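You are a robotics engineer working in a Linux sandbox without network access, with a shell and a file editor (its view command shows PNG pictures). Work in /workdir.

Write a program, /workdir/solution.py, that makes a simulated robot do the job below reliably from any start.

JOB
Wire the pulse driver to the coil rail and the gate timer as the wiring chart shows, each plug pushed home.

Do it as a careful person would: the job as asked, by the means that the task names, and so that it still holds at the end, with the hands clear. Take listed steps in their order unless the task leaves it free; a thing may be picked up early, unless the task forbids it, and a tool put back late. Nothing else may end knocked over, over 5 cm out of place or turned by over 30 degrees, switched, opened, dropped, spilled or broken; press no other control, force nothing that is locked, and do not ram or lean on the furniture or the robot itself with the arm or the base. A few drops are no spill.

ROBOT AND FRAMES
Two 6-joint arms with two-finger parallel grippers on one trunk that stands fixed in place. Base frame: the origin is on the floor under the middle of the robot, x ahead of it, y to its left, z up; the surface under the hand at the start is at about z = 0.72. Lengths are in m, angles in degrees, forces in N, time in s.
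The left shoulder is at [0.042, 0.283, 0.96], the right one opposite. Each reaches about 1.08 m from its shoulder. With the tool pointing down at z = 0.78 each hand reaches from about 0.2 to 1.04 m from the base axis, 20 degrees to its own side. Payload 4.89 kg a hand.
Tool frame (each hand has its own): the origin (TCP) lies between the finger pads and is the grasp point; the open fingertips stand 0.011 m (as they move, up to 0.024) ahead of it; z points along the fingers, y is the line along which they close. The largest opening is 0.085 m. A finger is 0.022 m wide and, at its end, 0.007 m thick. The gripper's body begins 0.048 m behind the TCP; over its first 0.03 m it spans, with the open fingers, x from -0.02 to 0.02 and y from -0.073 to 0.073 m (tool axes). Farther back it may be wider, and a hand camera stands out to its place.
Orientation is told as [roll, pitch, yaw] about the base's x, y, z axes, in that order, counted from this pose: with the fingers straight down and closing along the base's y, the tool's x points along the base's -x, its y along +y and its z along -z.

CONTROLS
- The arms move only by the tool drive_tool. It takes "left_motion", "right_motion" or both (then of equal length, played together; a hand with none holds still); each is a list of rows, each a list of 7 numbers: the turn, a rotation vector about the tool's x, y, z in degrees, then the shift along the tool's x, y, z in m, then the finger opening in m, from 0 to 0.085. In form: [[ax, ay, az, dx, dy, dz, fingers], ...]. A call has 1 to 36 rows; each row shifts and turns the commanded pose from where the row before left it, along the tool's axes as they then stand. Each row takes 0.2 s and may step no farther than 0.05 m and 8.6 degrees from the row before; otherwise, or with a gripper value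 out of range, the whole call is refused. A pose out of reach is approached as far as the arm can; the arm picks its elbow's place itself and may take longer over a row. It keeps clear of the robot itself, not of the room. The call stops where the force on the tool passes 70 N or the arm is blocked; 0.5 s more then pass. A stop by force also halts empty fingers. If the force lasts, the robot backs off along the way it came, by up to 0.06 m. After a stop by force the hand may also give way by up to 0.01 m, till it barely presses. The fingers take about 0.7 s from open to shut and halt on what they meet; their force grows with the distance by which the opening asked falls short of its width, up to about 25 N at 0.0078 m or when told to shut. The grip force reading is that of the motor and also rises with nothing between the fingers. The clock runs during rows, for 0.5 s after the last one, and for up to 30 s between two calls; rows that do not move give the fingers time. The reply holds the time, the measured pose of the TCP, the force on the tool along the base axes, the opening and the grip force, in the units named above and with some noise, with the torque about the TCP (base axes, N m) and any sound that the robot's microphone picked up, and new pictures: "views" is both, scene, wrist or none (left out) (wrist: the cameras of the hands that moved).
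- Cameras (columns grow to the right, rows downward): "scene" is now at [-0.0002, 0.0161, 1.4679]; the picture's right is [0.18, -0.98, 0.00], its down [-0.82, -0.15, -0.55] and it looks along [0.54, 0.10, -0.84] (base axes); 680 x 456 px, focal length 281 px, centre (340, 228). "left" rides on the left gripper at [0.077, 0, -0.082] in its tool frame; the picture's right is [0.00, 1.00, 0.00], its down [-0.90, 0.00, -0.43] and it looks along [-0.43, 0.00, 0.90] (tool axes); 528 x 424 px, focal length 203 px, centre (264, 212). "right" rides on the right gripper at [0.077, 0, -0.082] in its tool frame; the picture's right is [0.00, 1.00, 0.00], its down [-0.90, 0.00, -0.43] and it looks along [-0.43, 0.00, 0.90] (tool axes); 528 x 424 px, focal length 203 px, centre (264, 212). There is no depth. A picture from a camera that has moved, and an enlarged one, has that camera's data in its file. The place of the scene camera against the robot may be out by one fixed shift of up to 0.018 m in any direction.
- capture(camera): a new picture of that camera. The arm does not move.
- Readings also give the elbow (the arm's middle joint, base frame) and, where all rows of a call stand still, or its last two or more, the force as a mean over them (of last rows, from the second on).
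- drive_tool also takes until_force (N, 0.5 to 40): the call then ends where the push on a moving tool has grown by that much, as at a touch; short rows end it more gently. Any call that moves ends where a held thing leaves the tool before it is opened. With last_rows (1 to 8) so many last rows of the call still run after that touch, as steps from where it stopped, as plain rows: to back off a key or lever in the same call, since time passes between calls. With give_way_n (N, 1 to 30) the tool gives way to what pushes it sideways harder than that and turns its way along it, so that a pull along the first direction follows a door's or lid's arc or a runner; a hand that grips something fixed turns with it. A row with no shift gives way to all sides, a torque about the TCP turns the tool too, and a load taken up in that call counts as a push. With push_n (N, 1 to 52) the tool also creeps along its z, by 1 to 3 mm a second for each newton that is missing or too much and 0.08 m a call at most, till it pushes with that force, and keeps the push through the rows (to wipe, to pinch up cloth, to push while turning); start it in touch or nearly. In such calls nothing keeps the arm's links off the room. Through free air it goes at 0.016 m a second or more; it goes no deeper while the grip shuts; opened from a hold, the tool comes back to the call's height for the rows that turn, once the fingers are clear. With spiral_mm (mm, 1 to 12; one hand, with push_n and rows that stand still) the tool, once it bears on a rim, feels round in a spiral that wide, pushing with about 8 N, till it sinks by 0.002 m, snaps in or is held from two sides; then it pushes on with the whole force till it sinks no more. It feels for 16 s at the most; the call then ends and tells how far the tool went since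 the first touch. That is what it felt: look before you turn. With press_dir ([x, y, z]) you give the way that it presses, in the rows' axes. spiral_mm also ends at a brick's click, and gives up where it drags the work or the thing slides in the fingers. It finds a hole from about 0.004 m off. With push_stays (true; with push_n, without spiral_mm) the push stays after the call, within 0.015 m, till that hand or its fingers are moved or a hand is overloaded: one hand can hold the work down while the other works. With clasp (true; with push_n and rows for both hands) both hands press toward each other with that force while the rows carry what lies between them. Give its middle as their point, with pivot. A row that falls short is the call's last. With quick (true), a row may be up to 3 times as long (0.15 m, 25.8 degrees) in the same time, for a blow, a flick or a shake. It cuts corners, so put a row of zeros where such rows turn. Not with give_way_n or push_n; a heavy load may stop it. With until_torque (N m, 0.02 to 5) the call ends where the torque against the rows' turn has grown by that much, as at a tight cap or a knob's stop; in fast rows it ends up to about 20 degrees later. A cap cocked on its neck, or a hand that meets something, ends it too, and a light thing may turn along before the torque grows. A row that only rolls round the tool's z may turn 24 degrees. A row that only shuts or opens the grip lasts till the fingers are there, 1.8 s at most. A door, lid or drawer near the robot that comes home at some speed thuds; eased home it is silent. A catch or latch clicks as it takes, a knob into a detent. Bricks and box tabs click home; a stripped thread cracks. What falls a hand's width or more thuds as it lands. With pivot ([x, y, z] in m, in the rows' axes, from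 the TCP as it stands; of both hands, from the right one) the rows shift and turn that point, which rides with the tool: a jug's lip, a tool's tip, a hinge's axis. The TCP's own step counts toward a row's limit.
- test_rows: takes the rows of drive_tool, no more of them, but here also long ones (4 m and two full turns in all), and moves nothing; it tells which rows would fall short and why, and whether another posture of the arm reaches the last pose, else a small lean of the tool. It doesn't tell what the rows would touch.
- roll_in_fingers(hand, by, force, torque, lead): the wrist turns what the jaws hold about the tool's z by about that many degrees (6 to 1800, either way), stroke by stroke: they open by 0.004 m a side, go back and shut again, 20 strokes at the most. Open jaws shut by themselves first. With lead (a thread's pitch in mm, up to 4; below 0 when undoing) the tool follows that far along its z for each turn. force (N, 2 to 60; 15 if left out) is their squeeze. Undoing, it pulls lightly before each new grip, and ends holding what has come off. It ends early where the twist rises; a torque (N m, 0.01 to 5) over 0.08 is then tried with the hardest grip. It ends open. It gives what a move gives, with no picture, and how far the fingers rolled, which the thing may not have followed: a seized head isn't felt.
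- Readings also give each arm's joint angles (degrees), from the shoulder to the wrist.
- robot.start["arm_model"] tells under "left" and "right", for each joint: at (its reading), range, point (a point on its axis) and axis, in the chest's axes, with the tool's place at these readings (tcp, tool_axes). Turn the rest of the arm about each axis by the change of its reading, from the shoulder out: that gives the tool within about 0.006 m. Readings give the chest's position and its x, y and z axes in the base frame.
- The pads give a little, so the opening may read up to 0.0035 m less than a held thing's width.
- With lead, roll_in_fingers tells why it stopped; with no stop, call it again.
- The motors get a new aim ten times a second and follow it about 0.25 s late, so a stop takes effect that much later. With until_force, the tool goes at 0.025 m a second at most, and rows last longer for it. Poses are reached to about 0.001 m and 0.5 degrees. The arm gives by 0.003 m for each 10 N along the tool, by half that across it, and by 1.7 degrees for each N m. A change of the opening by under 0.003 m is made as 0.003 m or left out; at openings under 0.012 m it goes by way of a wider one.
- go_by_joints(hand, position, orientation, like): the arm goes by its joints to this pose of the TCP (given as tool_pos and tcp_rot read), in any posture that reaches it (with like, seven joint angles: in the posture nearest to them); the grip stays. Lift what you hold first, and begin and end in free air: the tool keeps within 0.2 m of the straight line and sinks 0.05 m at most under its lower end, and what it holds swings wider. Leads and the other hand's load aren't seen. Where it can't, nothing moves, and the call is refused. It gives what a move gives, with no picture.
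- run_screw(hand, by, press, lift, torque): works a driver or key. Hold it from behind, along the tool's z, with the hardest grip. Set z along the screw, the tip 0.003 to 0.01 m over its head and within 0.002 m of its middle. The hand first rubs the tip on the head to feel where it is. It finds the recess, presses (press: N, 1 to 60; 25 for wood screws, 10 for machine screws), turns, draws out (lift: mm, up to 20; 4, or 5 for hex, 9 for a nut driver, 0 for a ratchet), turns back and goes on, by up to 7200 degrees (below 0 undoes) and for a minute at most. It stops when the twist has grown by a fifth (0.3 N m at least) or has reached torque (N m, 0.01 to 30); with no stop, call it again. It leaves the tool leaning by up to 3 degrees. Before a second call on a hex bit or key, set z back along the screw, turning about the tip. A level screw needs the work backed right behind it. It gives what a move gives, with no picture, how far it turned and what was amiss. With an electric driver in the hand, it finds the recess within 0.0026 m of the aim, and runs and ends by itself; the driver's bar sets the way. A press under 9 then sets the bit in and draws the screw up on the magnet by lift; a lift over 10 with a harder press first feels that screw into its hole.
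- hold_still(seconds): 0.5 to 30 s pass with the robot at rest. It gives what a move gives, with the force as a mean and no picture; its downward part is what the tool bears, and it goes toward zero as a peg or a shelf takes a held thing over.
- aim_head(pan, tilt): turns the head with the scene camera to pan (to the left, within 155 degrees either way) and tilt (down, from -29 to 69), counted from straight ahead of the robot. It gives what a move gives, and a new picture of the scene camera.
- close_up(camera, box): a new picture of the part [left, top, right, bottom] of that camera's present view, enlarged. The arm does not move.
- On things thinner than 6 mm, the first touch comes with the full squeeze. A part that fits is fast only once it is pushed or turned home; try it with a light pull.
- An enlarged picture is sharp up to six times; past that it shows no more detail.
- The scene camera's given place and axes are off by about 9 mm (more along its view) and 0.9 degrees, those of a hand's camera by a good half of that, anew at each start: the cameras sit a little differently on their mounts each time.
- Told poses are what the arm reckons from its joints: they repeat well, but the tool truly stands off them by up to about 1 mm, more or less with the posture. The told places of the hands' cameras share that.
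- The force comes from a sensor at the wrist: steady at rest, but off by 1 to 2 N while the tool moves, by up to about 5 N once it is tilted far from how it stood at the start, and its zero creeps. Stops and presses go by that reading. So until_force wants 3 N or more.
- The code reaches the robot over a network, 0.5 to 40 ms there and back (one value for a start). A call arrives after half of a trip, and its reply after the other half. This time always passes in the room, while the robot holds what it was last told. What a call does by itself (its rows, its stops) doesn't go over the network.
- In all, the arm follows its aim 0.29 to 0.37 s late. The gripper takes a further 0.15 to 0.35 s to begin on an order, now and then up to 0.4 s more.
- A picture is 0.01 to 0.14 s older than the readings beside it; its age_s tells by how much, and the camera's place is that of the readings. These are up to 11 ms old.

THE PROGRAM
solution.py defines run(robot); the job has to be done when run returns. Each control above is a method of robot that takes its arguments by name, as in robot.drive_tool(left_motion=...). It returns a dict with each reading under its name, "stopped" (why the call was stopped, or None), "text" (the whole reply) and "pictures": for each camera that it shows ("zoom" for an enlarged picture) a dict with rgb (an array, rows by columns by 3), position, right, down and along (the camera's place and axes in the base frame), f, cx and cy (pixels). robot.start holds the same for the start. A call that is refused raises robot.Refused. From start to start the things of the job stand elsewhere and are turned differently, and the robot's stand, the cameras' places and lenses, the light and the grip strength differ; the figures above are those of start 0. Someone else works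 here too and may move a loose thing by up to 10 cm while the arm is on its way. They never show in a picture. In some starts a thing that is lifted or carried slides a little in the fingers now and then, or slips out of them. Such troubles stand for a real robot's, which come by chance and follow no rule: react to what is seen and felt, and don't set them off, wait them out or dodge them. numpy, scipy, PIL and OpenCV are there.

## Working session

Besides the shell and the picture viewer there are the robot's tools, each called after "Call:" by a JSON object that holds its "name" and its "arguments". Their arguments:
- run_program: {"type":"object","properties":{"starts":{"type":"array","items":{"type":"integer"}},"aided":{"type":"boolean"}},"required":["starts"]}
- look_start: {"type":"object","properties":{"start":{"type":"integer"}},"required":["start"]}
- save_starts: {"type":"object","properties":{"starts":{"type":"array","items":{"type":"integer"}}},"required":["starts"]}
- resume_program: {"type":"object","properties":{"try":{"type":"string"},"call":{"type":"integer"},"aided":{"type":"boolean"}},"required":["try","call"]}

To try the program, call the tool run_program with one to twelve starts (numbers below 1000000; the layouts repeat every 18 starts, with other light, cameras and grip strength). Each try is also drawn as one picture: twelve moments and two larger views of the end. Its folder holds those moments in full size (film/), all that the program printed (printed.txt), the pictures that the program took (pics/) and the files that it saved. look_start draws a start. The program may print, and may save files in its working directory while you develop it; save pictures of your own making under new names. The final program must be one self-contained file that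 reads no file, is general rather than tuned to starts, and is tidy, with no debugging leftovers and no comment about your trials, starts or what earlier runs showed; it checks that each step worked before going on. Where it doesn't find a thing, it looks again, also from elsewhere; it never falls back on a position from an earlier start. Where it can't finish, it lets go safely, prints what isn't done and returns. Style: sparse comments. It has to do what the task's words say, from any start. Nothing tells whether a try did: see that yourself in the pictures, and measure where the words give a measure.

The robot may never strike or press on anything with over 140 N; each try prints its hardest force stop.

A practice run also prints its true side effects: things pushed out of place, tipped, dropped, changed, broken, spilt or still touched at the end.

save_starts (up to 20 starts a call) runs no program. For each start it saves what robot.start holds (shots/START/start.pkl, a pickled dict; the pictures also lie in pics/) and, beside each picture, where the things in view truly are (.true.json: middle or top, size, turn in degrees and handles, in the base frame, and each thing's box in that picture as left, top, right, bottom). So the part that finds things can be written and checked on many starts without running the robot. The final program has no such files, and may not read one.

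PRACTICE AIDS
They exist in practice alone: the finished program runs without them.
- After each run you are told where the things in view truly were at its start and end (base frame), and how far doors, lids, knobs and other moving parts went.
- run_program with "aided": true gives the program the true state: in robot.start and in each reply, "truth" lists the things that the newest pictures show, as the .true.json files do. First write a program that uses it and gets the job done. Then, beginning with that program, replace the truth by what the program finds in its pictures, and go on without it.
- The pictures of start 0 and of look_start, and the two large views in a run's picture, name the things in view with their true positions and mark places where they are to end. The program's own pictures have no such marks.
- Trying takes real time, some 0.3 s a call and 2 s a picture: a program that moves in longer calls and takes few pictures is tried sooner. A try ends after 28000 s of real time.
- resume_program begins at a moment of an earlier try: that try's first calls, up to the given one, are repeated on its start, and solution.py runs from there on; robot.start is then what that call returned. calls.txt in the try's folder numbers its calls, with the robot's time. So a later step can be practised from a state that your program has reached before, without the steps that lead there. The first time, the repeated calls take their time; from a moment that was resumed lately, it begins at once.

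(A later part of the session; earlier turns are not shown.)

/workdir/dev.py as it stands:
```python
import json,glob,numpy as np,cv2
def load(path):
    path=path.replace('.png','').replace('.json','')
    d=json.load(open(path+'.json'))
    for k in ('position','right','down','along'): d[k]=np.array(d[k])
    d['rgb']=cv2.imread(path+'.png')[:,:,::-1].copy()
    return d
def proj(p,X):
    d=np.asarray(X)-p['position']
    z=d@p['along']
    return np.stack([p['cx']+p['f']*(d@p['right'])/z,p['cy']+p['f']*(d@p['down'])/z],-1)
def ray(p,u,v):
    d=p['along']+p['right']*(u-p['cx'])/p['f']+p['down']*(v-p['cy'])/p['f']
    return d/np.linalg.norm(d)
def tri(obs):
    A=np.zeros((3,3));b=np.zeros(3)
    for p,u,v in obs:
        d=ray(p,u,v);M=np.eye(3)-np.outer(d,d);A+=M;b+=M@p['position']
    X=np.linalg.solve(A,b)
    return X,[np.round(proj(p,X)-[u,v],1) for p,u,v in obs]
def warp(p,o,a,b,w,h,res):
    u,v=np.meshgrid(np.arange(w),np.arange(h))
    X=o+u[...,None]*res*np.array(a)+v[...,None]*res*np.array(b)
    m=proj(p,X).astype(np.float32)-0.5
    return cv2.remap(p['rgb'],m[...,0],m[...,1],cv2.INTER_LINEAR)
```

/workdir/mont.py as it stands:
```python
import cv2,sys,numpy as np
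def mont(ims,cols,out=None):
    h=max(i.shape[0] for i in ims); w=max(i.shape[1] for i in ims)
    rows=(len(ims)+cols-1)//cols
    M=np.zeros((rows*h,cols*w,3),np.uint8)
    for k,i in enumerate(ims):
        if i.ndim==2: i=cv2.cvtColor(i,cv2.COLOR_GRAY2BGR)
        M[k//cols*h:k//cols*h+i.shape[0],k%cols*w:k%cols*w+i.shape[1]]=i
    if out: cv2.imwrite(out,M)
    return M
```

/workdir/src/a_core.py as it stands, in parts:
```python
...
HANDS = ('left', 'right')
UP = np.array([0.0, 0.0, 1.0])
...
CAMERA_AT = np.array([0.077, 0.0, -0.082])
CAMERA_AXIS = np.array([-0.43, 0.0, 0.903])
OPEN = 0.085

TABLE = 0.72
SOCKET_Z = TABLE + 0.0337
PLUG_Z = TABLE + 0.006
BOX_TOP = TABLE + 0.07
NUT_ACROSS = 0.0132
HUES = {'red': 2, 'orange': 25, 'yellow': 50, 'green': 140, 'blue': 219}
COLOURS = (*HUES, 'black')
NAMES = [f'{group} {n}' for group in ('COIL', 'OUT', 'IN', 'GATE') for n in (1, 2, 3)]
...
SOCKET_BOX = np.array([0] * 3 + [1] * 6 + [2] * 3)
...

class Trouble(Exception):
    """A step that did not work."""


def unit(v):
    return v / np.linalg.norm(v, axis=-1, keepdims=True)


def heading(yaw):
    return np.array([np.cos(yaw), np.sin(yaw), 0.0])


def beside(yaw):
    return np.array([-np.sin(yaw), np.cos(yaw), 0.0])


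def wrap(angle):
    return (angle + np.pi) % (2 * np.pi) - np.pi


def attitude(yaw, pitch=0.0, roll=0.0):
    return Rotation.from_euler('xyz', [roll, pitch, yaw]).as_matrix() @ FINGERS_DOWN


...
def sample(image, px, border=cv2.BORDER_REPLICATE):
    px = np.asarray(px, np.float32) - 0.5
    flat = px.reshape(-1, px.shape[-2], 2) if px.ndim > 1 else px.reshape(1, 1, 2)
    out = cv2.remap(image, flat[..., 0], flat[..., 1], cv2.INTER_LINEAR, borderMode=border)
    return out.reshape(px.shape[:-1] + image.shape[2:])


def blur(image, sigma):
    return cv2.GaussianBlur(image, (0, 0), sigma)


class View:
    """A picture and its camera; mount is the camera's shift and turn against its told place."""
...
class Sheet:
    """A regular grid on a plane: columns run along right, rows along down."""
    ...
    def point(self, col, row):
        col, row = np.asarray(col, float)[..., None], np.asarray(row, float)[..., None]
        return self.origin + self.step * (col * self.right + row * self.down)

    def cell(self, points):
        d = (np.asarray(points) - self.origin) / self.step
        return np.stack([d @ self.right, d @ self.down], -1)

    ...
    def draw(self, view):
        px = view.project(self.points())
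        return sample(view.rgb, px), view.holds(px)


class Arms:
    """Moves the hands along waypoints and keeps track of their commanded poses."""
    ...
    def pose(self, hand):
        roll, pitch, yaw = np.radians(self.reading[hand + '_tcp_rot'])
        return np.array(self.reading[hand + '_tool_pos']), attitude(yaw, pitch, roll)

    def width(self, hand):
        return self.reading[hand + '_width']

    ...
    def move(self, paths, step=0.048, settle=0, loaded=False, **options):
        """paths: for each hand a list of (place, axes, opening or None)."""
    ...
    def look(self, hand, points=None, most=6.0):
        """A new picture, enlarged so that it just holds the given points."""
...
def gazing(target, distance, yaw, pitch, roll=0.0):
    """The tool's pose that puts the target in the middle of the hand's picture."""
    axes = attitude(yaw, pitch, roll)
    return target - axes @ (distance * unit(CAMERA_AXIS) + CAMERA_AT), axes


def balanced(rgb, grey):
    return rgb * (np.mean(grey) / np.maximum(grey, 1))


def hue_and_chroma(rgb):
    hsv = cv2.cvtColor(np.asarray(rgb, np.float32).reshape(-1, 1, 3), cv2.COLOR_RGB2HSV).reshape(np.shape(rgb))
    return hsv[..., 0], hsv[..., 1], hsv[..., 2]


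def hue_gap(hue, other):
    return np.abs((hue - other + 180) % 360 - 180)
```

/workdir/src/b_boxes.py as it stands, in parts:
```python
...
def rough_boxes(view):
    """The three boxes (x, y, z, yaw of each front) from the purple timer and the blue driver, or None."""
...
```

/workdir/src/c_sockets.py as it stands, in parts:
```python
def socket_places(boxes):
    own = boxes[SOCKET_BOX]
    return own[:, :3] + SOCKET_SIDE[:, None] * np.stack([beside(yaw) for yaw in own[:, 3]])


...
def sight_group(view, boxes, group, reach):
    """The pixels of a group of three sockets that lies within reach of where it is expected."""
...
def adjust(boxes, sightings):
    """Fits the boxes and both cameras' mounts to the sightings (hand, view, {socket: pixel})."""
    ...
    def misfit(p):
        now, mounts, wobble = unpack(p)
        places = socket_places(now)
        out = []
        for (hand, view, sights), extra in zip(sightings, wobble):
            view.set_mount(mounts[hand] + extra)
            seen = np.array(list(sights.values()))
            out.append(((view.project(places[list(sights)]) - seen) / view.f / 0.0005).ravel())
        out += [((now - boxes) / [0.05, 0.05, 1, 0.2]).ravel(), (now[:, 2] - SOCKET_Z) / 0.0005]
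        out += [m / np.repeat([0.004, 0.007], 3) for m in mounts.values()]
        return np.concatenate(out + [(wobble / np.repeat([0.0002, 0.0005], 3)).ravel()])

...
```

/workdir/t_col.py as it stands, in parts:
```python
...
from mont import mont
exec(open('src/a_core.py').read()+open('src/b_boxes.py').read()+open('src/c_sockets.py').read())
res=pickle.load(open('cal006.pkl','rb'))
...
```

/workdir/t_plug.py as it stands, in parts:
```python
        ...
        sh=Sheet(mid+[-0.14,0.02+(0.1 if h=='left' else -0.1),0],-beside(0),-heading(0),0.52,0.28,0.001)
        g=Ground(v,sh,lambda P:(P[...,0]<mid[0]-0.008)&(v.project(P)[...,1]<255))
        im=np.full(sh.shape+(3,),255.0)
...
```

View /workdir/v/a.png

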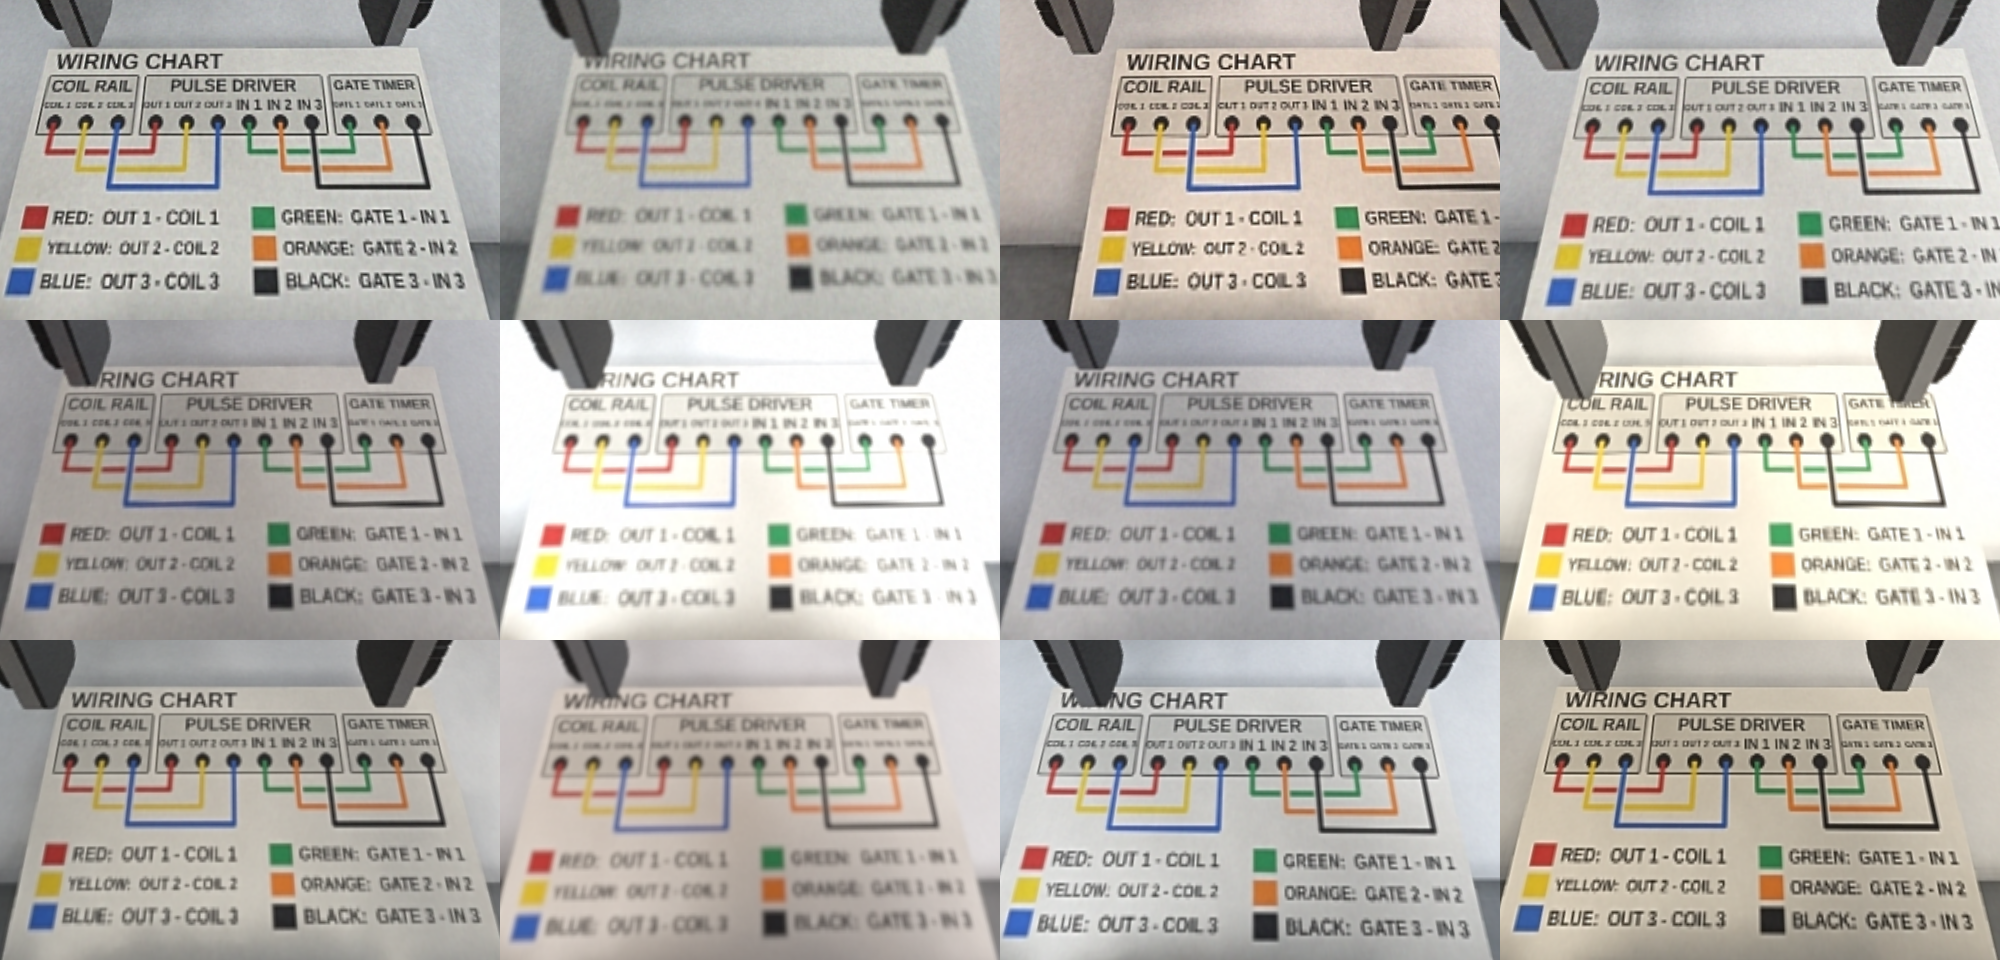

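```bash
cd /workdir; python3 - <<'E'
s=open('src/c_sockets.py').read()
s=s.replace("""        out += [((now - boxes) / [0.05, 0.05, 1, 0.2]).ravel(), (now[:, 2] - SOCKET_Z) / 0.0005]
        out += [m / np.repeat([0.004, 0.007], 3) for m in mounts.values()]
""","""        moved = now - boxes
        out += [(moved / [0.05, 0.05, 1, 0.2]).ravel(), (np.diff(moved, axis=0) / [0.02, 0.02, 1, 0.02]).ravel()]
        out += [(now[:, 2] - SOCKET_Z) / 0.0005]
        out += [m / [0.0035, 0.0035, 0.007, 0.007, 0.007, 0.007] for m in mounts.values()]
""")
open('src/c_sockets.py','w').write(s)
E
cat > src/d_leads.py <<'E'


def colour_shares(ratio, spread):
    """How much of each lead colour a cell shows, from its ratio to the background."""
    hue, _, value = hue_and_chroma(ratio)
    chroma = value - ratio.min(-1)
    share = np.clip(2.5 * chroma / np.maximum(ndimage.maximum_filter(chroma, spread), 0.45) - 0.75, 0, 1)
    gaps = np.stack([hue_gap(hue, h) for h in HUES.values()])
    shares = {c: share * (gaps.argmin(0) == k) * (gaps[k] < 25) for k, c in enumerate(HUES)}
    shares['black'] = np.clip((0.72 - value) / 0.2, 0, 1) * np.clip((0.24 - chroma) / 0.1, 0, 1)
    return {c: s.astype(np.float32) for c, s in shares.items()}


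def terminal_dots(dark, step):
    """The cells of the chart's row of twelve dots, from left to right, or None."""
    disc = cv2.getStructuringElement(cv2.MORPH_ELLIPSE, (int(0.007 / step) | 1,) * 2)
    spots = blur(cv2.morphologyEx(dark, cv2.MORPH_OPEN, disc), 0.002 / step)
    peaks = np.argwhere((spots == ndimage.maximum_filter(spots, int(0.018 / step))) & (spots > 0.25))
    peaks = np.array(sorted(sorted(peaks, key=lambda p: -spots[tuple(p)])[:60], key=lambda p: p[1]))
    best, dots = 0, None
    for a, b in itertools.combinations(peaks, 2):
        if 0.2 < (b[1] - a[1]) * step < 0.6 and abs(b[0] - a[0]) < 0.25 * (b[1] - a[1]):
            off = peaks[:, 0] - np.interp(peaks[:, 1], [a[1], b[1]], [a[0], b[0]], -1e3, -1e3)
            row = peaks[np.abs(off) * step < 0.003]
            gaps = np.diff(row[:, 1])
            if len(row) == 12 and gaps.max() < 1.6 * gaps.min() and spots[tuple(row.T)].sum() > best:
                best, dots = spots[tuple(row.T)].sum(), row[:, ::-1]
    return dots


def read_chart(view, place, yaw):
    """The colour of the wire at each of the twelve sockets, or None."""
    sheet = Sheet(place, -beside(yaw), -unit(UP + 0.35 * heading(yaw)), 0.66, 0.3, 0.001)
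    rgb, seen = sheet.draw(view)
    rgb = blur(rgb, 0.8)
    paper = blur(cv2.morphologyEx(rgb, cv2.MORPH_CLOSE, np.ones((25, 25))), 3)
    ratio = (rgb + 2) / (paper + 2)
    dots = terminal_dots((1 - ratio.max(-1)) * seen, sheet.step)
    if dots is None:
        return None
    gap = np.median(np.diff(dots[:, 0]))
    stub = np.stack(np.meshgrid(np.linspace(-0.25, 0.25, 17), np.linspace(0.6, 0.75, 4)), -1) * gap
    colours = []
    for dot in dots:
        across = sample(ratio, dot + stub + 0.5).mean(0)
        wire = across[across.min(-1).argmin()]
        hue = hue_and_chroma(wire)[0]
        coloured = np.ptp(wire) > 0.3 * (1 - wire.min())
        colours.append(min(HUES, key=lambda c: hue_gap(hue, HUES[c])) if coloured else 'black')
    return colours if all(colours.count(c) == 2 for c in COLOURS) else None


def patch(along, across):
    """Points in a plug's own axes (given in mm), on both sides of its axis."""
    return np.array([(a, s * b) for a in along for b in across for s in (1, -1)]) / 1000


PLUG_SHOWS = [(0.35, patch(np.linspace(-12.5, 12.5, 11), (1.5, 4.5))),
              (0.15, patch((10.5, 12.5), (1.5, 3.5))),
              (0.30, patch((-17, -20, -23), (1,))),
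              (0.20, patch((-27, -31), (0.3,)))]
PLUG_LEAVES = [(-0.45, patch(np.linspace(-12, 12, 9), (7.5, 9))),
               (-0.25, patch((15.5, 17.5), (3, 5))),
               (-0.35, patch((17, 21, 25, 30), (0.5, 1.5))),
               (-0.20, patch((-18, -22, -26), (6.5,)))]


class Plug:
    def __init__(self, colour, place, yaw, score=1.0):
        self.colour, self.place, self.yaw, self.score = colour, place, yaw, score

    def points(self, local):
        return self.place + local[..., :1] * heading(self.yaw) + local[..., 1:] * beside(self.yaw)


class Ground:
    """Pictures from one place, laid on the table and split into the leads' colours."""

    def __init__(self, views, sheet, free):
        self.eye, self.sheet = views[0].at, sheet
        self.seen = np.zeros(sheet.shape, bool)
        self.shares = {c: np.zeros(sheet.shape, np.float32) for c in COLOURS}
        for view in views:
            rgb, seen = sheet.draw(view)
            seen &= free
            if seen.sum() < 100:
                continue
            grey = np.median(rgb[seen], axis=0)
            rgb = balanced(np.where(seen[..., None], rgb, grey), grey).astype(np.float32)
            shrink = sheet.step / 0.002
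            small = cv2.resize(np.clip(rgb, 0, 255), None, fx=shrink, fy=shrink, interpolation=cv2.INTER_AREA)
            table = cv2.resize(cv2.medianBlur(small.astype(np.uint8), 35), sheet.shape[::-1]).astype(np.float32)
            seen &= hue_and_chroma(table)[1] < 0.22
            ratio = (blur(rgb, 0.0005 / sheet.step) + 2) / (table.mean(-1, keepdims=True) + 2)
            for colour, share in colour_shares(ratio, int(0.007 / sheet.step) | 1).items():
                self.shares[colour] = np.maximum(self.shares[colour], share * seen)
            self.seen |= seen
        self.any = np.clip(sum(self.shares.values()), 0, 1)

    def at(self, image, points):
        return sample(image, self.sheet.cell(points) + 0.5, cv2.BORDER_CONSTANT)

    def widened(self, place, yaw):
        """How much wider a round thing looks from the side."""
        ray = self.eye - place
        return np.array([1.0, np.hypot(1, ray @ beside(yaw) / ray[2])])

    def match(self, layers, place):
        """The best place, heading and score of a plug near the given place."""
        yaw = 0.0
        for shift, turn, turns in ((0.003, 15, 12), (0.001, 4, 4), (0.0003, 1, 3)):
            steps = shift * np.arange(-4, 5)
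            places = place + np.array([(x, y, 0) for x in steps for y in steps])
            yaws = yaw + np.radians(turn) * np.arange(-turns, turns + 1)
            scores = 0
            for image, pattern in layers:
                local = np.concatenate([points for _, points in pattern])
                weights = np.concatenate([np.full(len(points), w / len(points)) for w, points in pattern])
                spots = np.stack([Plug(None, 0, y).points(local * self.widened(place, y)) for y in yaws])
                scores = scores + self.at(image, places[:, None, None] + spots) @ weights
            i, j = np.unravel_index(scores.argmax(), scores.shape)
            place, yaw = places[i], yaws[j]
        return place, wrap(yaw), scores.max()

    def plugs(self, colour):
        """The plugs of a colour that lie on the table, the surest first."""
        own, step = self.shares[colour], self.sheet.step
        filled = cv2.morphologyEx(own, cv2.MORPH_CLOSE, np.ones((int(0.006 / step) | 1,) * 2))
        layers = [(blur(np.maximum(filled, 0.6 * self.any), 0.0006 / step), PLUG_SHOWS),
                  (blur(own, 0.0006 / step), PLUG_LEAVES)]
        body = blur(filled, 0.004 / step)
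        peaks = np.argwhere((body == ndimage.maximum_filter(body, int(0.012 / step))) & (body > 0.5))
        tried, found = [], []
        for row, col in sorted(peaks, key=lambda p: -body[tuple(p)]):
            place = self.sheet.point(col, row)
            if len(tried) < 10 and all(np.linalg.norm(place - other) > 0.008 for other in tried):
                tried.append(place)
                found.append(Plug(colour, *self.match(layers, place)))
        kept = []
        for plug in sorted(found, key=lambda p: -p.score):
            if plug.score > 0.55 and all(np.linalg.norm(plug.place - other.place) > 0.02
                                         or abs((plug.place - other.place) @ beside(other.yaw)) > 0.009
                                         for other in kept):
                kept.append(plug)
        return kept

    def clutter(self, plug, shift=0.0):
        """How much of anything else (mm2) lies where the fingers would take the plug."""
        along = np.arange(-12, 13) + 1000 * shift
        others = np.clip(self.any - self.shares[plug.colour], 0, 1)
        wide = self.widened(plug.place, plug.yaw)
        over = self.at(others, plug.points(patch(along, np.arange(0.5, 5))))
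        aside = self.at(self.any, plug.points(patch(along, np.arange(9.5, 22) + 6 * (wide[1] - 1))))
        return np.clip(2 * np.concatenate([over, aside]) - 1, 0, 1).sum()
E
cat > t_ch.py <<'E'
import pickle,glob,sys,time,json
from dev import load
exec(''.join(open(f'src/{n}.py').read() for n in ('a_core','b_boxes','c_sockets','d_leads')))
cal=pickle.load(open('cal006.pkl','rb'))
for s,(boxes,mounts) in cal.items():
    f=sorted(glob.glob(f'runs/006_start{s}/pics/*_left.png'))[-1]
    v=View(load(f),mounts['left']); t0=time.time()
    print(s,read_chart(v,boxes[1,:3]+[0.2,0,0.165],0.0),'%.2f'%(time.time()-t0))
E
python3 t_ch.py
sed -i 's/g=Ground(v,sh,lambda P:(P\[...,0\]<mid\[0\]-0.008)&(v.project(P)\[...,1\]<255))/P=sh.points();g=Ground([v],sh,(P[...,0]<mid[0]-0.008)\&(v.project(P)[...,1]<255))/; s/cv2.putText(im,.%d.%(p.score\*100)/cv2.putText(im,"%d\/%d"%(p.score*100,g.clutter(p))/' t_plug.py; python3 t_plug.py
```

```text
0 ['red', 'yellow', 'blue', 'red', 'yellow', 'blue', 'green', 'orange', 'black', 'green', 'orange', 'black'] 0.06
1 ['red', 'yellow', 'blue', 'red', 'yellow', 'blue', 'green', 'orange', 'black', 'green', 'orange', 'black'] 0.04
2 ['red', 'yellow', 'blue', 'red', 'yellow', 'blue', 'green', 'orange', 'black', 'green', 'orange', 'black'] 0.05
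3 ['red', 'yellow', 'blue', 'red', 'yellow', 'blue', 'green', 'orange', 'black', 'green', 'orange', 'black'] 0.05
4 ['red', 'yellow', 'blue', 'red', 'yellow', 'blue', 'green', 'orange', 'black', 'green', 'orange', 'black'] 0.04
5 None 0.05
7 ['red', 'yellow', 'blue', 'red', 'yellow', 'blue', 'green', 'orange', 'black', 'green', 'orange', 'black'] 0.05
9 ['red', 'yellow', 'blue', 'red', 'yellow', 'blue', 'green', 'orange', 'black', 'green', 'orange', 'black'] 0.05
11 ['red', 'yellow', 'blue', 'red', 'yellow', 'blue', 'green', 'orange', 'black', 'green', 'orange', 'black'] 0.04
14 None 0.05
16 ['red', 'yellow', 'blue', 'red', 'yellow', 'blue', 'green', 'orange', 'black', 'green', 'orange', 'black'] 0.05
17 None 0.05
0 0.29; 1 0.33; 2 0.26; 3 0.32; 4 0.31; 5 0.34; 7 0.30; 9 0.35; 11 0.47; 14 0.30; 16 0.25; 17 0.29; 209 159 [ 1.3 -0.2 -0.   0.9  7.3] [1.3 0.9 1.2 0.  5.7] [ 5.  3.  7.  1. 17.] 0.6321712543587878
[[ 149.7  132.3   33.     0.6    0. ]
 [-102.2 -136.7   31.     0.6    0. ]
 [ 237.5 -116.4  -29.     0.6    0. ]
 [ -31.6  -53.7  -17.     0.6    0. ]
 [ -35.3    6.2    6.     0.6    0. ]
 [-209.3 -139.1  -77.     0.8    1. ]
 [  46.9   -3.     8.     0.7    1. ]
 [ -59.2  186.1   11.     0.6    1. ]
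 [ 180.6   95.8   56.     0.6    1. ]
 [  22.6   -4.5    2.     0.6    1. ]
 [  14.3   -1.9   18.     0.7    1. ]
 [ -35.3  185.   -15.     0.7    2. ]
 [ 115.9 -168.8  -27.     0.6    2. ]
 [ 149.5 -160.2  -34.     0.8    3. ]
 [ -34.7  177.1  -21.     0.7    3. ]
 [ -34.  -168.1  -27.     0.6    3. ]
 [  81.6  169.7  -28.     0.6    3. ]
 [  92.4  -67.6  -65.     0.6    3. ]
 [ -63.5  -68.4   36.     0.6    3. ]
 [  12.5   -2.3    5.     0.7    3. ]
 [  23.1  154.    -7.     0.6    4. ]
 [ 152.1 -147.5  -14.     0.6    4. ]
 [ -93.7 -122.1   33.     0.6    4. ]
 [  -8.3  193.4   -8.     0.7    5. ]
 [ -17.2 -179.4  -11.     0.6    5. ]
 [  97.6   15.3  -12.     0.7    5. ]
 [ -65.7  -23.3  -17.     0.6    5. ]
 [  10.1   -0.9    9.     0.6    5. ]
 [  69.6   -4.1    5.     0.6    5. ]
 [ 140.2 -156.7  -15.     0.8    7. ]
 [ -19.1  178.6    0.     0.7    7. ]
 [  17.7   -5.    10.     0.6    7. ]
 [ 154.3 -156.     1.     0.7    9. ]
 [-178.5    3.8   86.     0.6    9. ]
 [  18.8   -6.2  -44.     0.6    9. ]
 [ 142.2 -221.    -8.     0.8   11. ]
 [  23.5  243.    12.     0.6   11. ]
 [  21.8    4.3  -22.     0.6   11. ]
 [ 102.4  164.9   -1.     0.8   14. ]
 [ -50.8  185.8   -2.     0.7   14. ]
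 [-115.8   86.   -76.     0.6   14. ]
 [  64.7    6.7   -9.     0.7   14. ]
 [  52.5    1.6   -4.     0.6   14. ]
 [  93.4   -5.5    6.     0.6   14. ]
 [-188.8 -127.    81.     0.6   16. ]
 [ -61.   169.4   28.     0.7   17. ]
 [ 205.7 -117.6    7.     0.6   17. ]
 [  78.3   -1.4    4.     0.6   17. ]
 [  42.4    5.5  -11.     0.6   17. ]
 [ -66.2   11.6    8.     0.7   17. ]]
```

View /workdir/v/a.png

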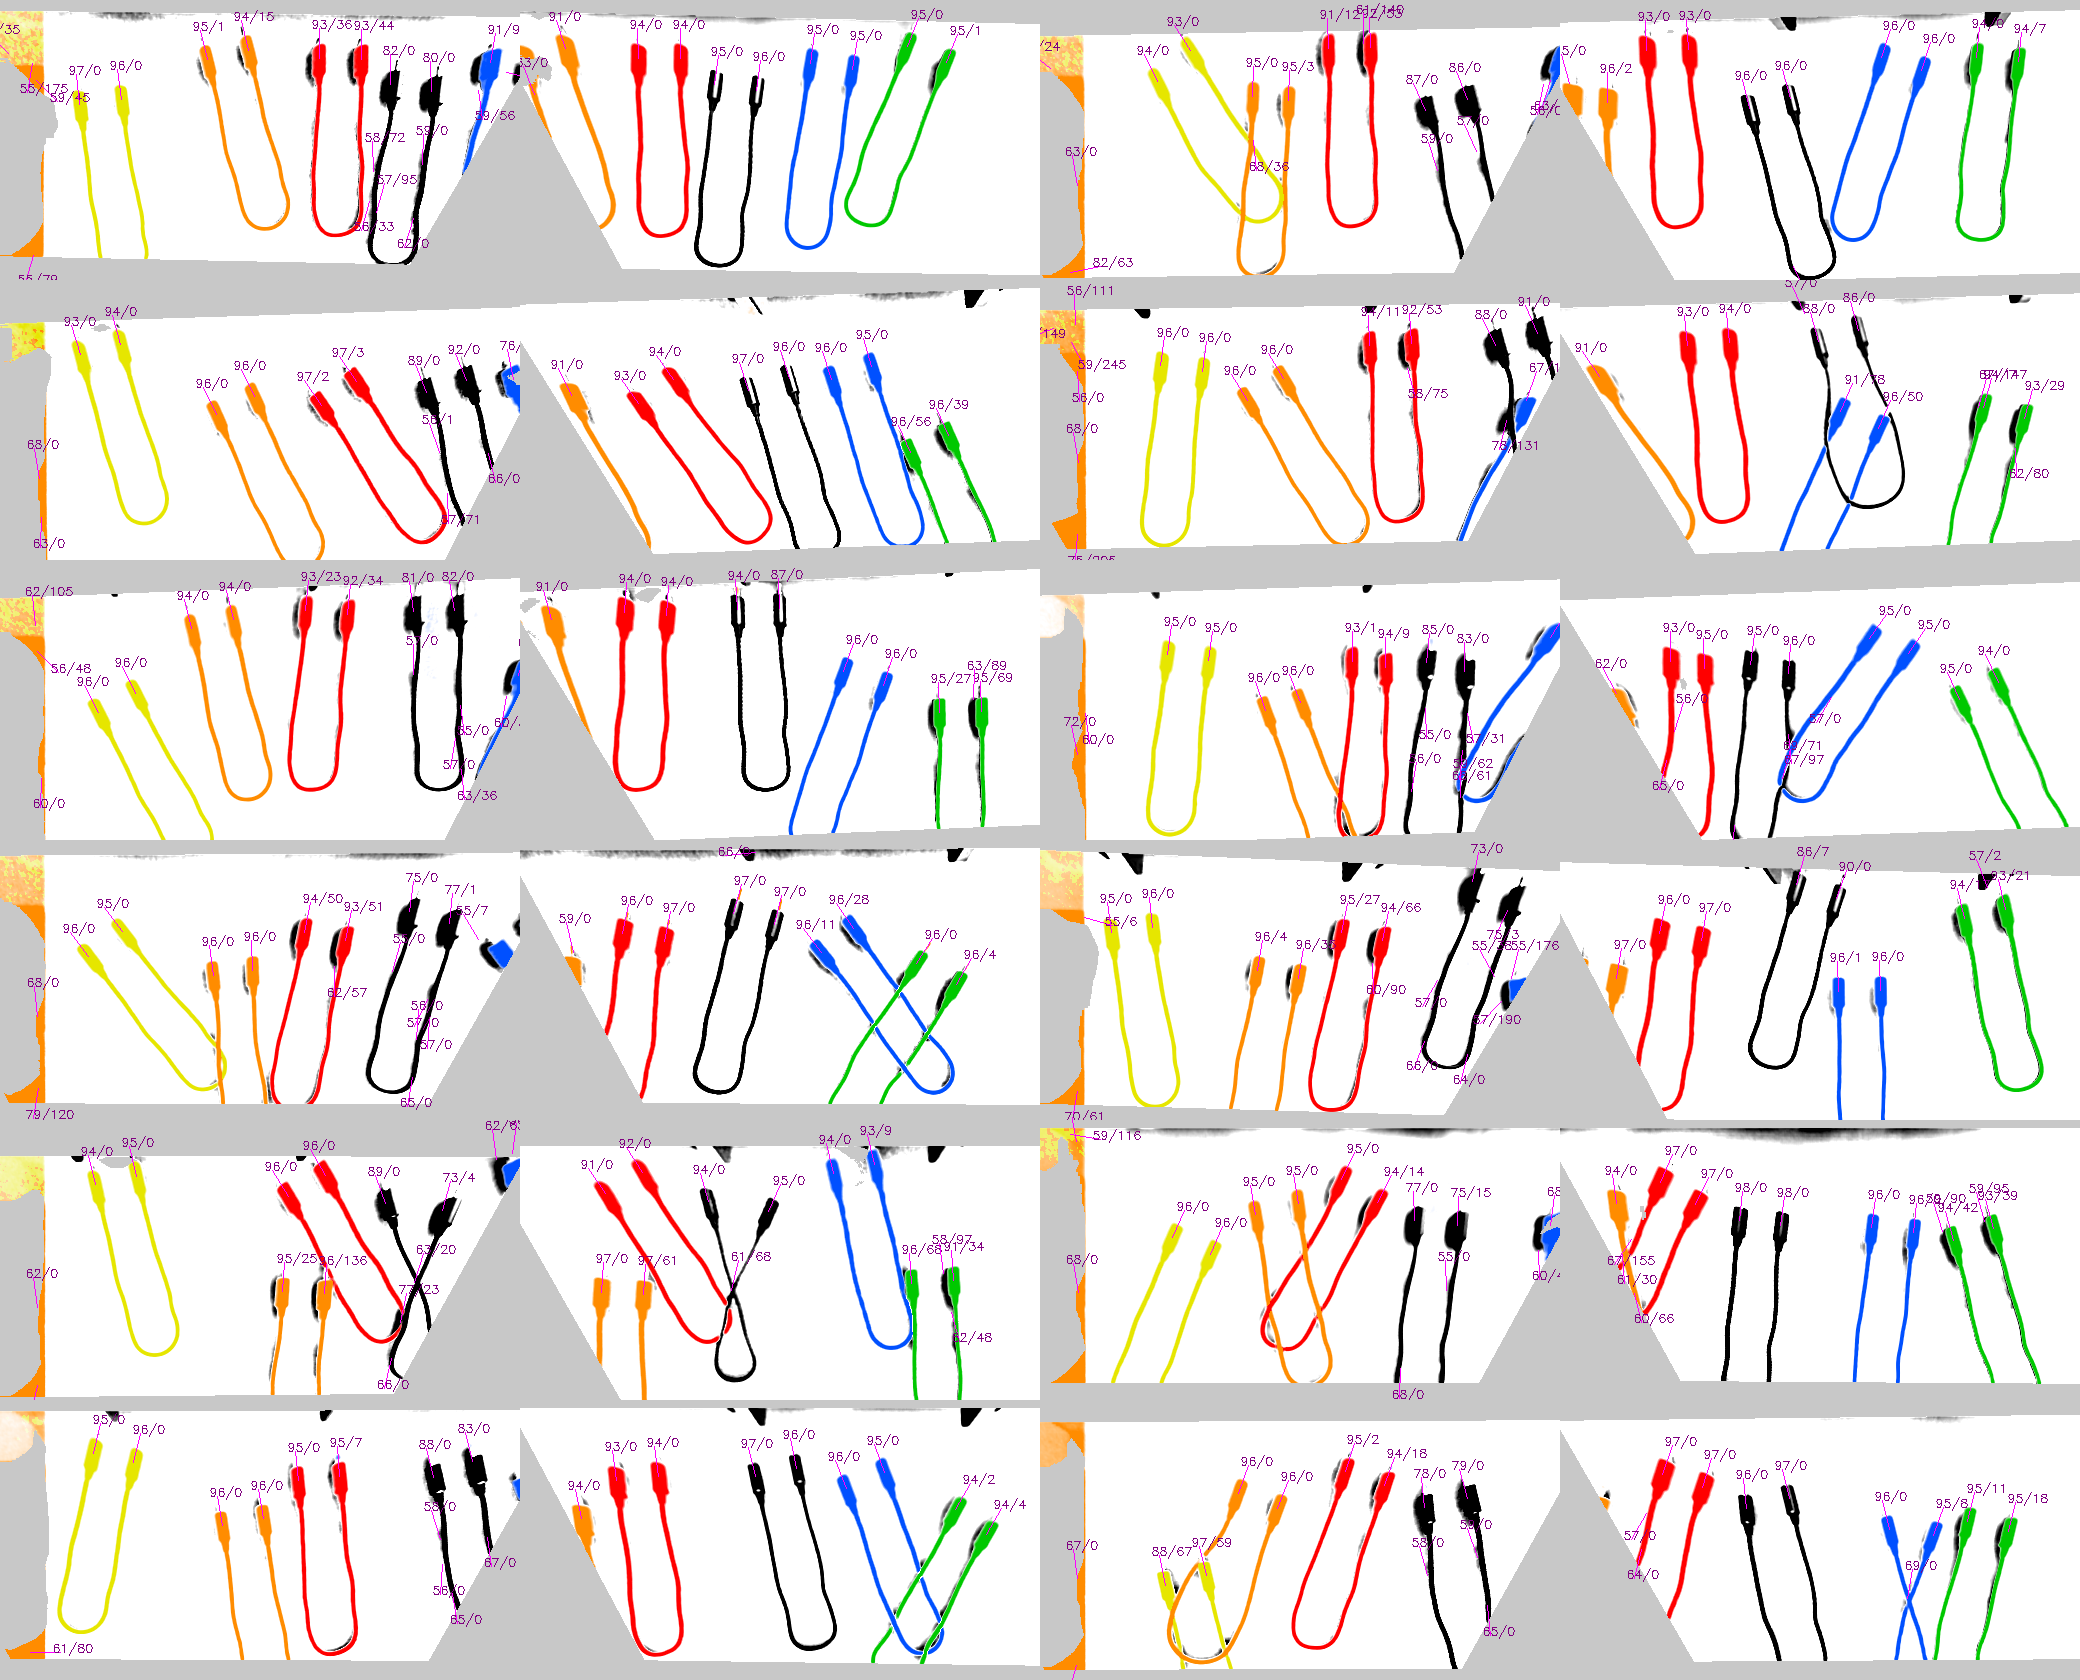

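```bash
cd /workdir; python3 - <<'E'
s=open('src/d_leads.py').read()
s=s.replace("""            seen &= hue_and_chroma(table)[1] < 0.22
""","""            hue, chroma, _ = hue_and_chroma(table)
            floor = (chroma > 0.14) & (hue_gap(hue, 30) < 40)
            seen &= ~ndimage.maximum_filter(floor, int(0.012 / sheet.step))
""")
s=s.replace("(blur(own, 0.0006 / step), PLUG_LEAVES)]","(blur(np.where(self.seen, own, np.float32(0.4)), 0.0006 / step), PLUG_LEAVES)]")
s=s[:s.index("    def clutter(")]+'''    def clutter(self, plug, shift=0.0):
        """How much of anything else (mm2) lies where the fingers would take the plug."""
        along = np.arange(-12, 13) + 1000 * shift
        wide = self.widened(plug.place, plug.yaw)[1]
        total = 0.0
        for colour, share in self.shares.items():
            nearest = 3.5 + 6 * wide if colour in (plug.colour, 'black') else 0.5
            if colour == 'black':
                nearest += 14 * np.sqrt(wide ** 2 - 1)
            across = np.arange(min(nearest, 20), 21)
            if colour == 'black' and plug.colour != 'black':
                across = np.append(across, np.arange(0.5, 4))
            total += np.clip(2 * self.at(share, plug.points(patch(along, across))) - 1, 0, 1).sum()
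        return total
'''
open('src/d_leads.py','w').write(s)
E
cat > src/e_job.py <<'E'


def log(*words):  # dbg
    with open('log.txt', 'a') as f:  # dbg
        print(*[np.round(w, 4) if isinstance(w, (np.ndarray, float)) else w for w in words], file=f)  # dbg


class Job:
    def __init__(self, robot):
        self.robot = robot
        self.arms = Arms(robot)
        self.boxes = self.chart = None
        self.seated = set()
        self.hand = None
        self.table = {}

    def note(self, *words):  # dbg
        r, h = self.arms.reading, self.hand or 'left'  # dbg
        heard = [t for t in r['text'].split('\n') if 'heard' in t]  # dbg
        log('%6.1f' % r['time_s'], *words, '|', h[0], r[h + '_tool_pos'], r[h + '_tcp_rot'], r[h + '_force'], r[h + '_width'], r[h + '_finger_force'], r.get('stopped'), *heard)  # dbg

    @property
    def yaw(self):
        return self.boxes[1, 3]

    def spot(self, out, left, z):
        """A place given by its distance in front of the driver and to the left of its middle."""
        return np.append((self.boxes[1, :3] - out * heading(self.yaw) + left * beside(self.yaw))[:2], z)

    def out(self, points):
        return (self.boxes[1, :3] - points) @ heading(self.yaw)

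    def left(self, points):
        return (points - self.boxes[1, :3]) @ beside(self.yaw)

    # Finding the boxes and reading the chart

    def first_looks(self):
        for camera in ('right', 'left', 'scene'):
            yield View(self.robot.start['pictures'][camera])
        for x, y in ((0.55, -0.15), (0.7, -0.15), (0.55, -0.35), (0.55, 0.1)):
            self.use('right')
            self.arms.move({'right': [(np.array([x, y, 1.15]), attitude(0), OPEN)]}, settle=1)
            yield self.arms.look('right')

    def measure_sockets(self, boxes):
        """Both hands look at the sockets from several sides; tells whether the sightings agree."""
        arms, sightings = self.arms, []
        groups = {'left': (0, 1), 'right': (2, 3)}
        looks = np.zeros(4, int)
        self.hand = None
        for turn, pitch, distance in SOCKET_VIEWS:
            places, yaw = socket_places(boxes).reshape(2, 6, 3), boxes[1, 3]
            poses = [gazing(part.mean(0) + 0.01 * UP, distance, yaw + np.radians(turn), np.radians(pitch))
                     for part in places]
            arms.move({h: [(*pose, OPEN)] for h, pose in zip(HANDS, poses)}, settle=1)
            for hand, part in zip(HANDS, places):
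                margin = (0.02 if looks[list(groups[hand])].all() else 0.055) * beside(yaw)
                view = arms.look(hand, np.concatenate([part + margin, part - margin]))
                sights = {}
                for group in groups[hand]:
                    found = sight_group(view, boxes, group, 0.007 if looks[group] else 0.035)
                    if len(found) >= 2:
                        looks[group] += 1
                        sights.update(found)
                if sights:
                    sightings.append((hand, view, sights))
            if not sightings:
                continue
            boxes, arms.mount, misfit = adjust(boxes, sightings)
            self.note('sockets', looks, misfit)  # dbg
            if looks.min() >= 3 and misfit < 3:
                break
        self.boxes = boxes
        return looks.min() >= 2 and misfit < 3

    def survey(self):
        for view in self.first_looks():
            boxes = rough_boxes(view)
            if boxes is not None and self.measure_sockets(boxes):
                log('boxes', self.boxes.ravel(), self.arms.mount)  # dbg
                return
        raise Trouble('the sockets were not found')

    def read_chart(self):
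        for left, back, pitch in ((0, 0.36, -38), (0.06, 0.4, -34), (-0.06, 0.4, -34), (0, 0.46, -28)):
            self.use('left')
            target = self.spot(-0.18, left, SOCKET_Z + 0.18)
            self.go(*gazing(target, back, self.yaw, np.radians(pitch)), OPEN, strict=False)
            view = self.arms.look('left', target + np.outer([-0.27, 0.27], beside(self.yaw)))
            self.chart = read_chart(view, self.spot(-0.2, left, SOCKET_Z + 0.165), self.yaw)
            self.note('chart', self.chart)  # dbg
            if self.chart:
                return
        raise Trouble('the wiring chart could not be read')

    # Moving one hand while the other waits aside

    def use(self, hand):
        if hand != self.hand:
            other = HANDS[hand == 'left']
            at, axes = self.arms.aim[other]
            rest = np.array([0.4, 0.45 if other == 'left' else -0.45, 1.05])
            self.arms.move({other: [(np.append(at[:2], max(at[2], HOVER)), axes, None), (rest, attitude(0), None)]})
            self.hand = hand

    def hand_for(self, *places):
        stretch = {h: max(np.linalg.norm(p[:2] - ARM_BASE[h]) for p in places) for h in HANDS}
        if self.hand and stretch[self.hand] < EASY_REACH:
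            return self.hand
        return min(HANDS, key=stretch.get)

    def go(self, at, axes, grip=None, by=(), strict=True, **options):
        path = [(p, a, grip) for p, a in (*by, (at, axes))]
        return (self.arms.travel if strict else self.arms.move)({self.hand: path}, **options)

    def rise(self, height):
        """The waypoint straight above the hand, if it is lower than that."""
        at, axes = self.arms.aim[self.hand]
        return [(np.append(at[:2], height), axes)] if at[2] < height - 0.005 else []

    # Looking at the leads

    def ground(self, views, sheet):
        points = sheet.points()
        at, axes = self.arms.pose(self.hand)
        rays = (points - views[0].at) @ axes
        clear_of_fingers = rays[..., 0] > -0.6 * rays[..., 2]
        return Ground(views, sheet, clear_of_fingers & (self.out(points) > 0.008))

    def overview(self, left=0.0):
        self.go(self.spot(0.07, 0.02 + left, TABLE + 0.29), attitude(self.yaw), GAP, by=self.rise(HOVER), settle=1)
        halves = [np.array([self.spot(out, side, PLUG_Z) for out in (0, 0.27) for side in (0.02, edge)])
                  for edge in (0.35, -0.33)]
        views = [self.arms.look(self.hand, half) for half in halves]
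        sheet = Sheet(self.spot(0.145, 0, PLUG_Z), -beside(self.yaw), -heading(self.yaw), 0.74, 0.29, 0.001)
        return self.ground(views, sheet)

    def loose(self, ground, colour):
        """The plugs of a colour on the table, without those that are in their sockets."""
        sockets = socket_places(self.boxes)
        seated = [sockets[k] - 0.016 * heading(self.yaw) for k in self.seated]
        seated = [ground.eye + (p - ground.eye) * (PLUG_Z - ground.eye[2]) / (p[2] - ground.eye[2]) for p in seated]
        return [plug for plug in ground.plugs(colour)
                if all(np.linalg.norm(plug.place - p) > 0.014 for p in seated)]

    def inspect(self, plug):
        """Looks straight down on a plug; gives it as it lies now, and what lies around it."""
        yaw = self.yaw + np.clip(wrap(plug.yaw - self.yaw), -1.2, 1.2)
        at = np.append((plug.place + CAMERA_AT[0] * heading(yaw))[:2], HOVER)
        self.go(at, attitude(yaw), GAP, by=self.rise(HOVER), settle=1)
        sheet = Sheet(plug.place, -beside(yaw), -heading(yaw), 0.16, 0.14, 0.0005)
        ground = self.ground([self.arms.look(self.hand, sheet.points()[::139, ::159])], sheet)
        near = [p for p in self.loose(ground, plug.colour)
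                if p.score > 0.7 and np.linalg.norm(p.place - plug.place) < 0.02]
        if not near:
            raise Trouble(f'the {plug.colour} plug is not where it was')
        return near[0], ground

    # Taking a plug and pushing it home

    def take(self, plug, shift=0.0):
        """Grips the plug where it lies, shift ahead of its body's middle."""
        arms, hand = self.arms, self.hand
        axes = attitude(plug.yaw)
        at = plug.place + shift * heading(plug.yaw)

        def above(height):
            return np.append(at[:2], self.table.get(hand, TABLE) + FINGER_REACH + height)

        self.go(above(0.02), axes, GAP, by=[(above(0.07), axes)], settle=1)
        if hand not in self.table:
            self.go(above(-0.008), axes, by=[(above(0.006), axes)], strict=False, step=0.002, until_force=3)
            self.note('table')  # dbg
            if not arms.reading['stopped'] or abs(arms.pose(hand)[0][2] - above(0)[2]) > 0.008:
                raise Trouble('the table was not felt')
            self.table[hand] = TABLE
        else:
            self.go(above(0.002), axes, strict=False, step=0.004, until_force=4)
            self.note('down')  # dbg
        self.go(above(0.002), axes, strict=False)
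        self.go(above(0.002), axes, 0.0, strict=False)
        self.note('shut')  # dbg
        self.robot.close_up(camera=hand, box=[198, 190, 330, 296])  # dbg
        if not 0.010 < arms.width(hand) < 0.0145:
            raise Trouble(f'the {plug.colour} plug was not gripped')
        self.below = arms.pose(hand)[0][2] - PLUG_Z
        self.ahead = 0.014 + (plug.place - arms.pose(hand)[0]) @ heading(plug.yaw)

    def plug_in(self, socket):
        arms, hand = self.arms, self.hand
        yaw = self.boxes[SOCKET_BOX[socket], 3]
        axes, way = attitude(yaw), heading(yaw)
        home = socket_places(self.boxes)[socket] - self.ahead * way + self.below * UP
        ready = home - 0.022 * way
        self.go(ready, axes, by=[*self.rise(CARRY), (np.append((ready - 0.01 * way)[:2], CARRY), axes)], step=0.035, settle=1)
        self.note('ready', ready, self.ahead, self.below)  # dbg
        self.robot.close_up(camera=hand, box=[198, 190, 330, 296])  # dbg
        self.go(home + 0.014 * way, axes, strict=False, step=0.003, until_force=22, loaded=True)
        off = arms.pose(hand)[0] - home
        self.note('pushed', off * 1000)  # dbg
        if 'snap' not in arms.reading['text']:
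            self.robot.close_up(camera=hand, box=[198, 190, 330, 296])  # dbg
            raise Trouble(f'the plug did not go into {NAMES[socket]}')
        self.seated.add(socket)

    def let_go(self):
        at, axes = self.arms.pose(self.hand)
        self.go(at, axes, 0.022, strict=False, loaded=True)
        self.note('open')  # dbg

    def put_down(self):
        at, axes = self.arms.pose(self.hand)
        if self.arms.grip[self.hand] == 0 and at[2] > TABLE + 0.035:
            back = at - 0.04 * heading(self.yaw)
            self.go(np.append(back[:2], TABLE + FINGER_REACH + 0.004), axes, by=[(back, axes)], strict=False, step=0.005, until_force=6)
        self.let_go()

    def choose(self, ground):
        sockets, options = socket_places(self.boxes), []
        for rank, colour in enumerate(('orange', 'blue', 'red', 'black', 'yellow', 'green')):
            free = [k for k in range(12) if self.chart[k] == colour and k not in self.seated]
            plugs = sorted(self.loose(ground, colour)[:len(free)], key=lambda p: -self.left(p.place))
            log('   ', colour, [(round(self.out(p.place), 3), round(self.left(p.place), 3), round(np.degrees(p.yaw)), round(float(p.score), 2), round(ground.clutter(p))) for p in plugs])  # dbg
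            for plug, socket in zip(plugs, free):
                cost = rank + 10 * len(free) + ground.clutter(plug) + np.linalg.norm(plug.place - sockets[socket])
                options.append((cost, plug, socket))
        if not options:
            raise Trouble('no loose plug is in sight')
        return min(options, key=lambda o: o[0])[1:]

    def wire(self):
        for _ in range(16):
            if len(self.seated) == 12:
                break
            try:
                plug, socket = self.choose(self.overview())
                self.use(self.hand_for(plug.place, socket_places(self.boxes)[socket]))
                plug, ground = self.inspect(plug)
                self.note('take', plug.colour, NAMES[socket], plug.place, np.degrees(plug.yaw), float(plug.score), float(ground.clutter(plug)))  # dbg
                self.take(plug)
                self.plug_in(socket)
                self.let_go()
            except Trouble as trouble:
                self.note('TROUBLE', trouble)  # dbg
                self.put_down()
        self.overview()


def run(robot):
    job = Job(robot)
    try:
        job.survey()
        job.read_chart()
        job.wire()
    except Trouble as trouble:
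        print(trouble)
    print(len(job.seated), 'seated')
E
python3 - <<'E'
s=open('src/a_core.py').read()
s=s.replace("OPEN = 0.085\n","""ARM_BASE = {'left': np.array([0.06, 0.42]), 'right': np.array([0.06, -0.42])}
EASY_REACH = 0.78
OPEN = 0.085
GAP = 0.024
FINGER_REACH = 0.023
""")
s=s.replace("BOX_TOP = TABLE + 0.07\n","BOX_TOP = TABLE + 0.07\nCARRY = TABLE + 0.1\nHOVER = TABLE + 0.15\n")
s=s.replace("""

class Trouble""","""SOCKET_VIEWS = ((0, -20, 0.25), (32, -12, 0.24), (-32, -22, 0.23), (16, -26, 0.22), (-16, -12, 0.25))


class Trouble""",1)
open('src/a_core.py','w').write(s)
E
cat > build.sh <<'E'
#!/bin/bash
cd /workdir
cat src/a_core.py src/b_boxes.py src/c_sockets.py src/d_leads.py src/e_job.py > solution.py
python3 -m py_compile solution.py && wc -l solution.py
E
chmod +x build.sh; ./build.sh; sed -n 20,42p solution.py
```

```text
797 solution.py
FINGER_REACH = 0.023

TABLE = 0.72
SOCKET_Z = TABLE + 0.0337
PLUG_Z = TABLE + 0.006
BOX_TOP = TABLE + 0.07
CARRY = TABLE + 0.1
HOVER = TABLE + 0.15
NUT_ACROSS = 0.0132
HUES = {'red': 2, 'orange': 25, 'yellow': 50, 'green': 140, 'blue': 219}
COLOURS = (*HUES, 'black')
NAMES = [f'{group} {n}' for group in ('COIL', 'OUT', 'IN', 'GATE') for n in (1, 2, 3)]
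# Per socket: its box, and how far it sits to the left of that box's middle.
SOCKET_BOX = np.array([0] * 3 + [1] * 6 + [2] * 3)
SOCKET_SIDE = np.array([36, 0, -36, 98, 62, 26, -26, -62, -98, 36, 0, -36]) / 1000
SOCKET_VIEWS = ((0, -20, 0.25), (32, -12, 0.24), (-32, -22, 0.23), (16, -26, 0.22), (-16, -12, 0.25))


class Trouble(Exception):
    """A step that did not work."""


def unit(v):
```

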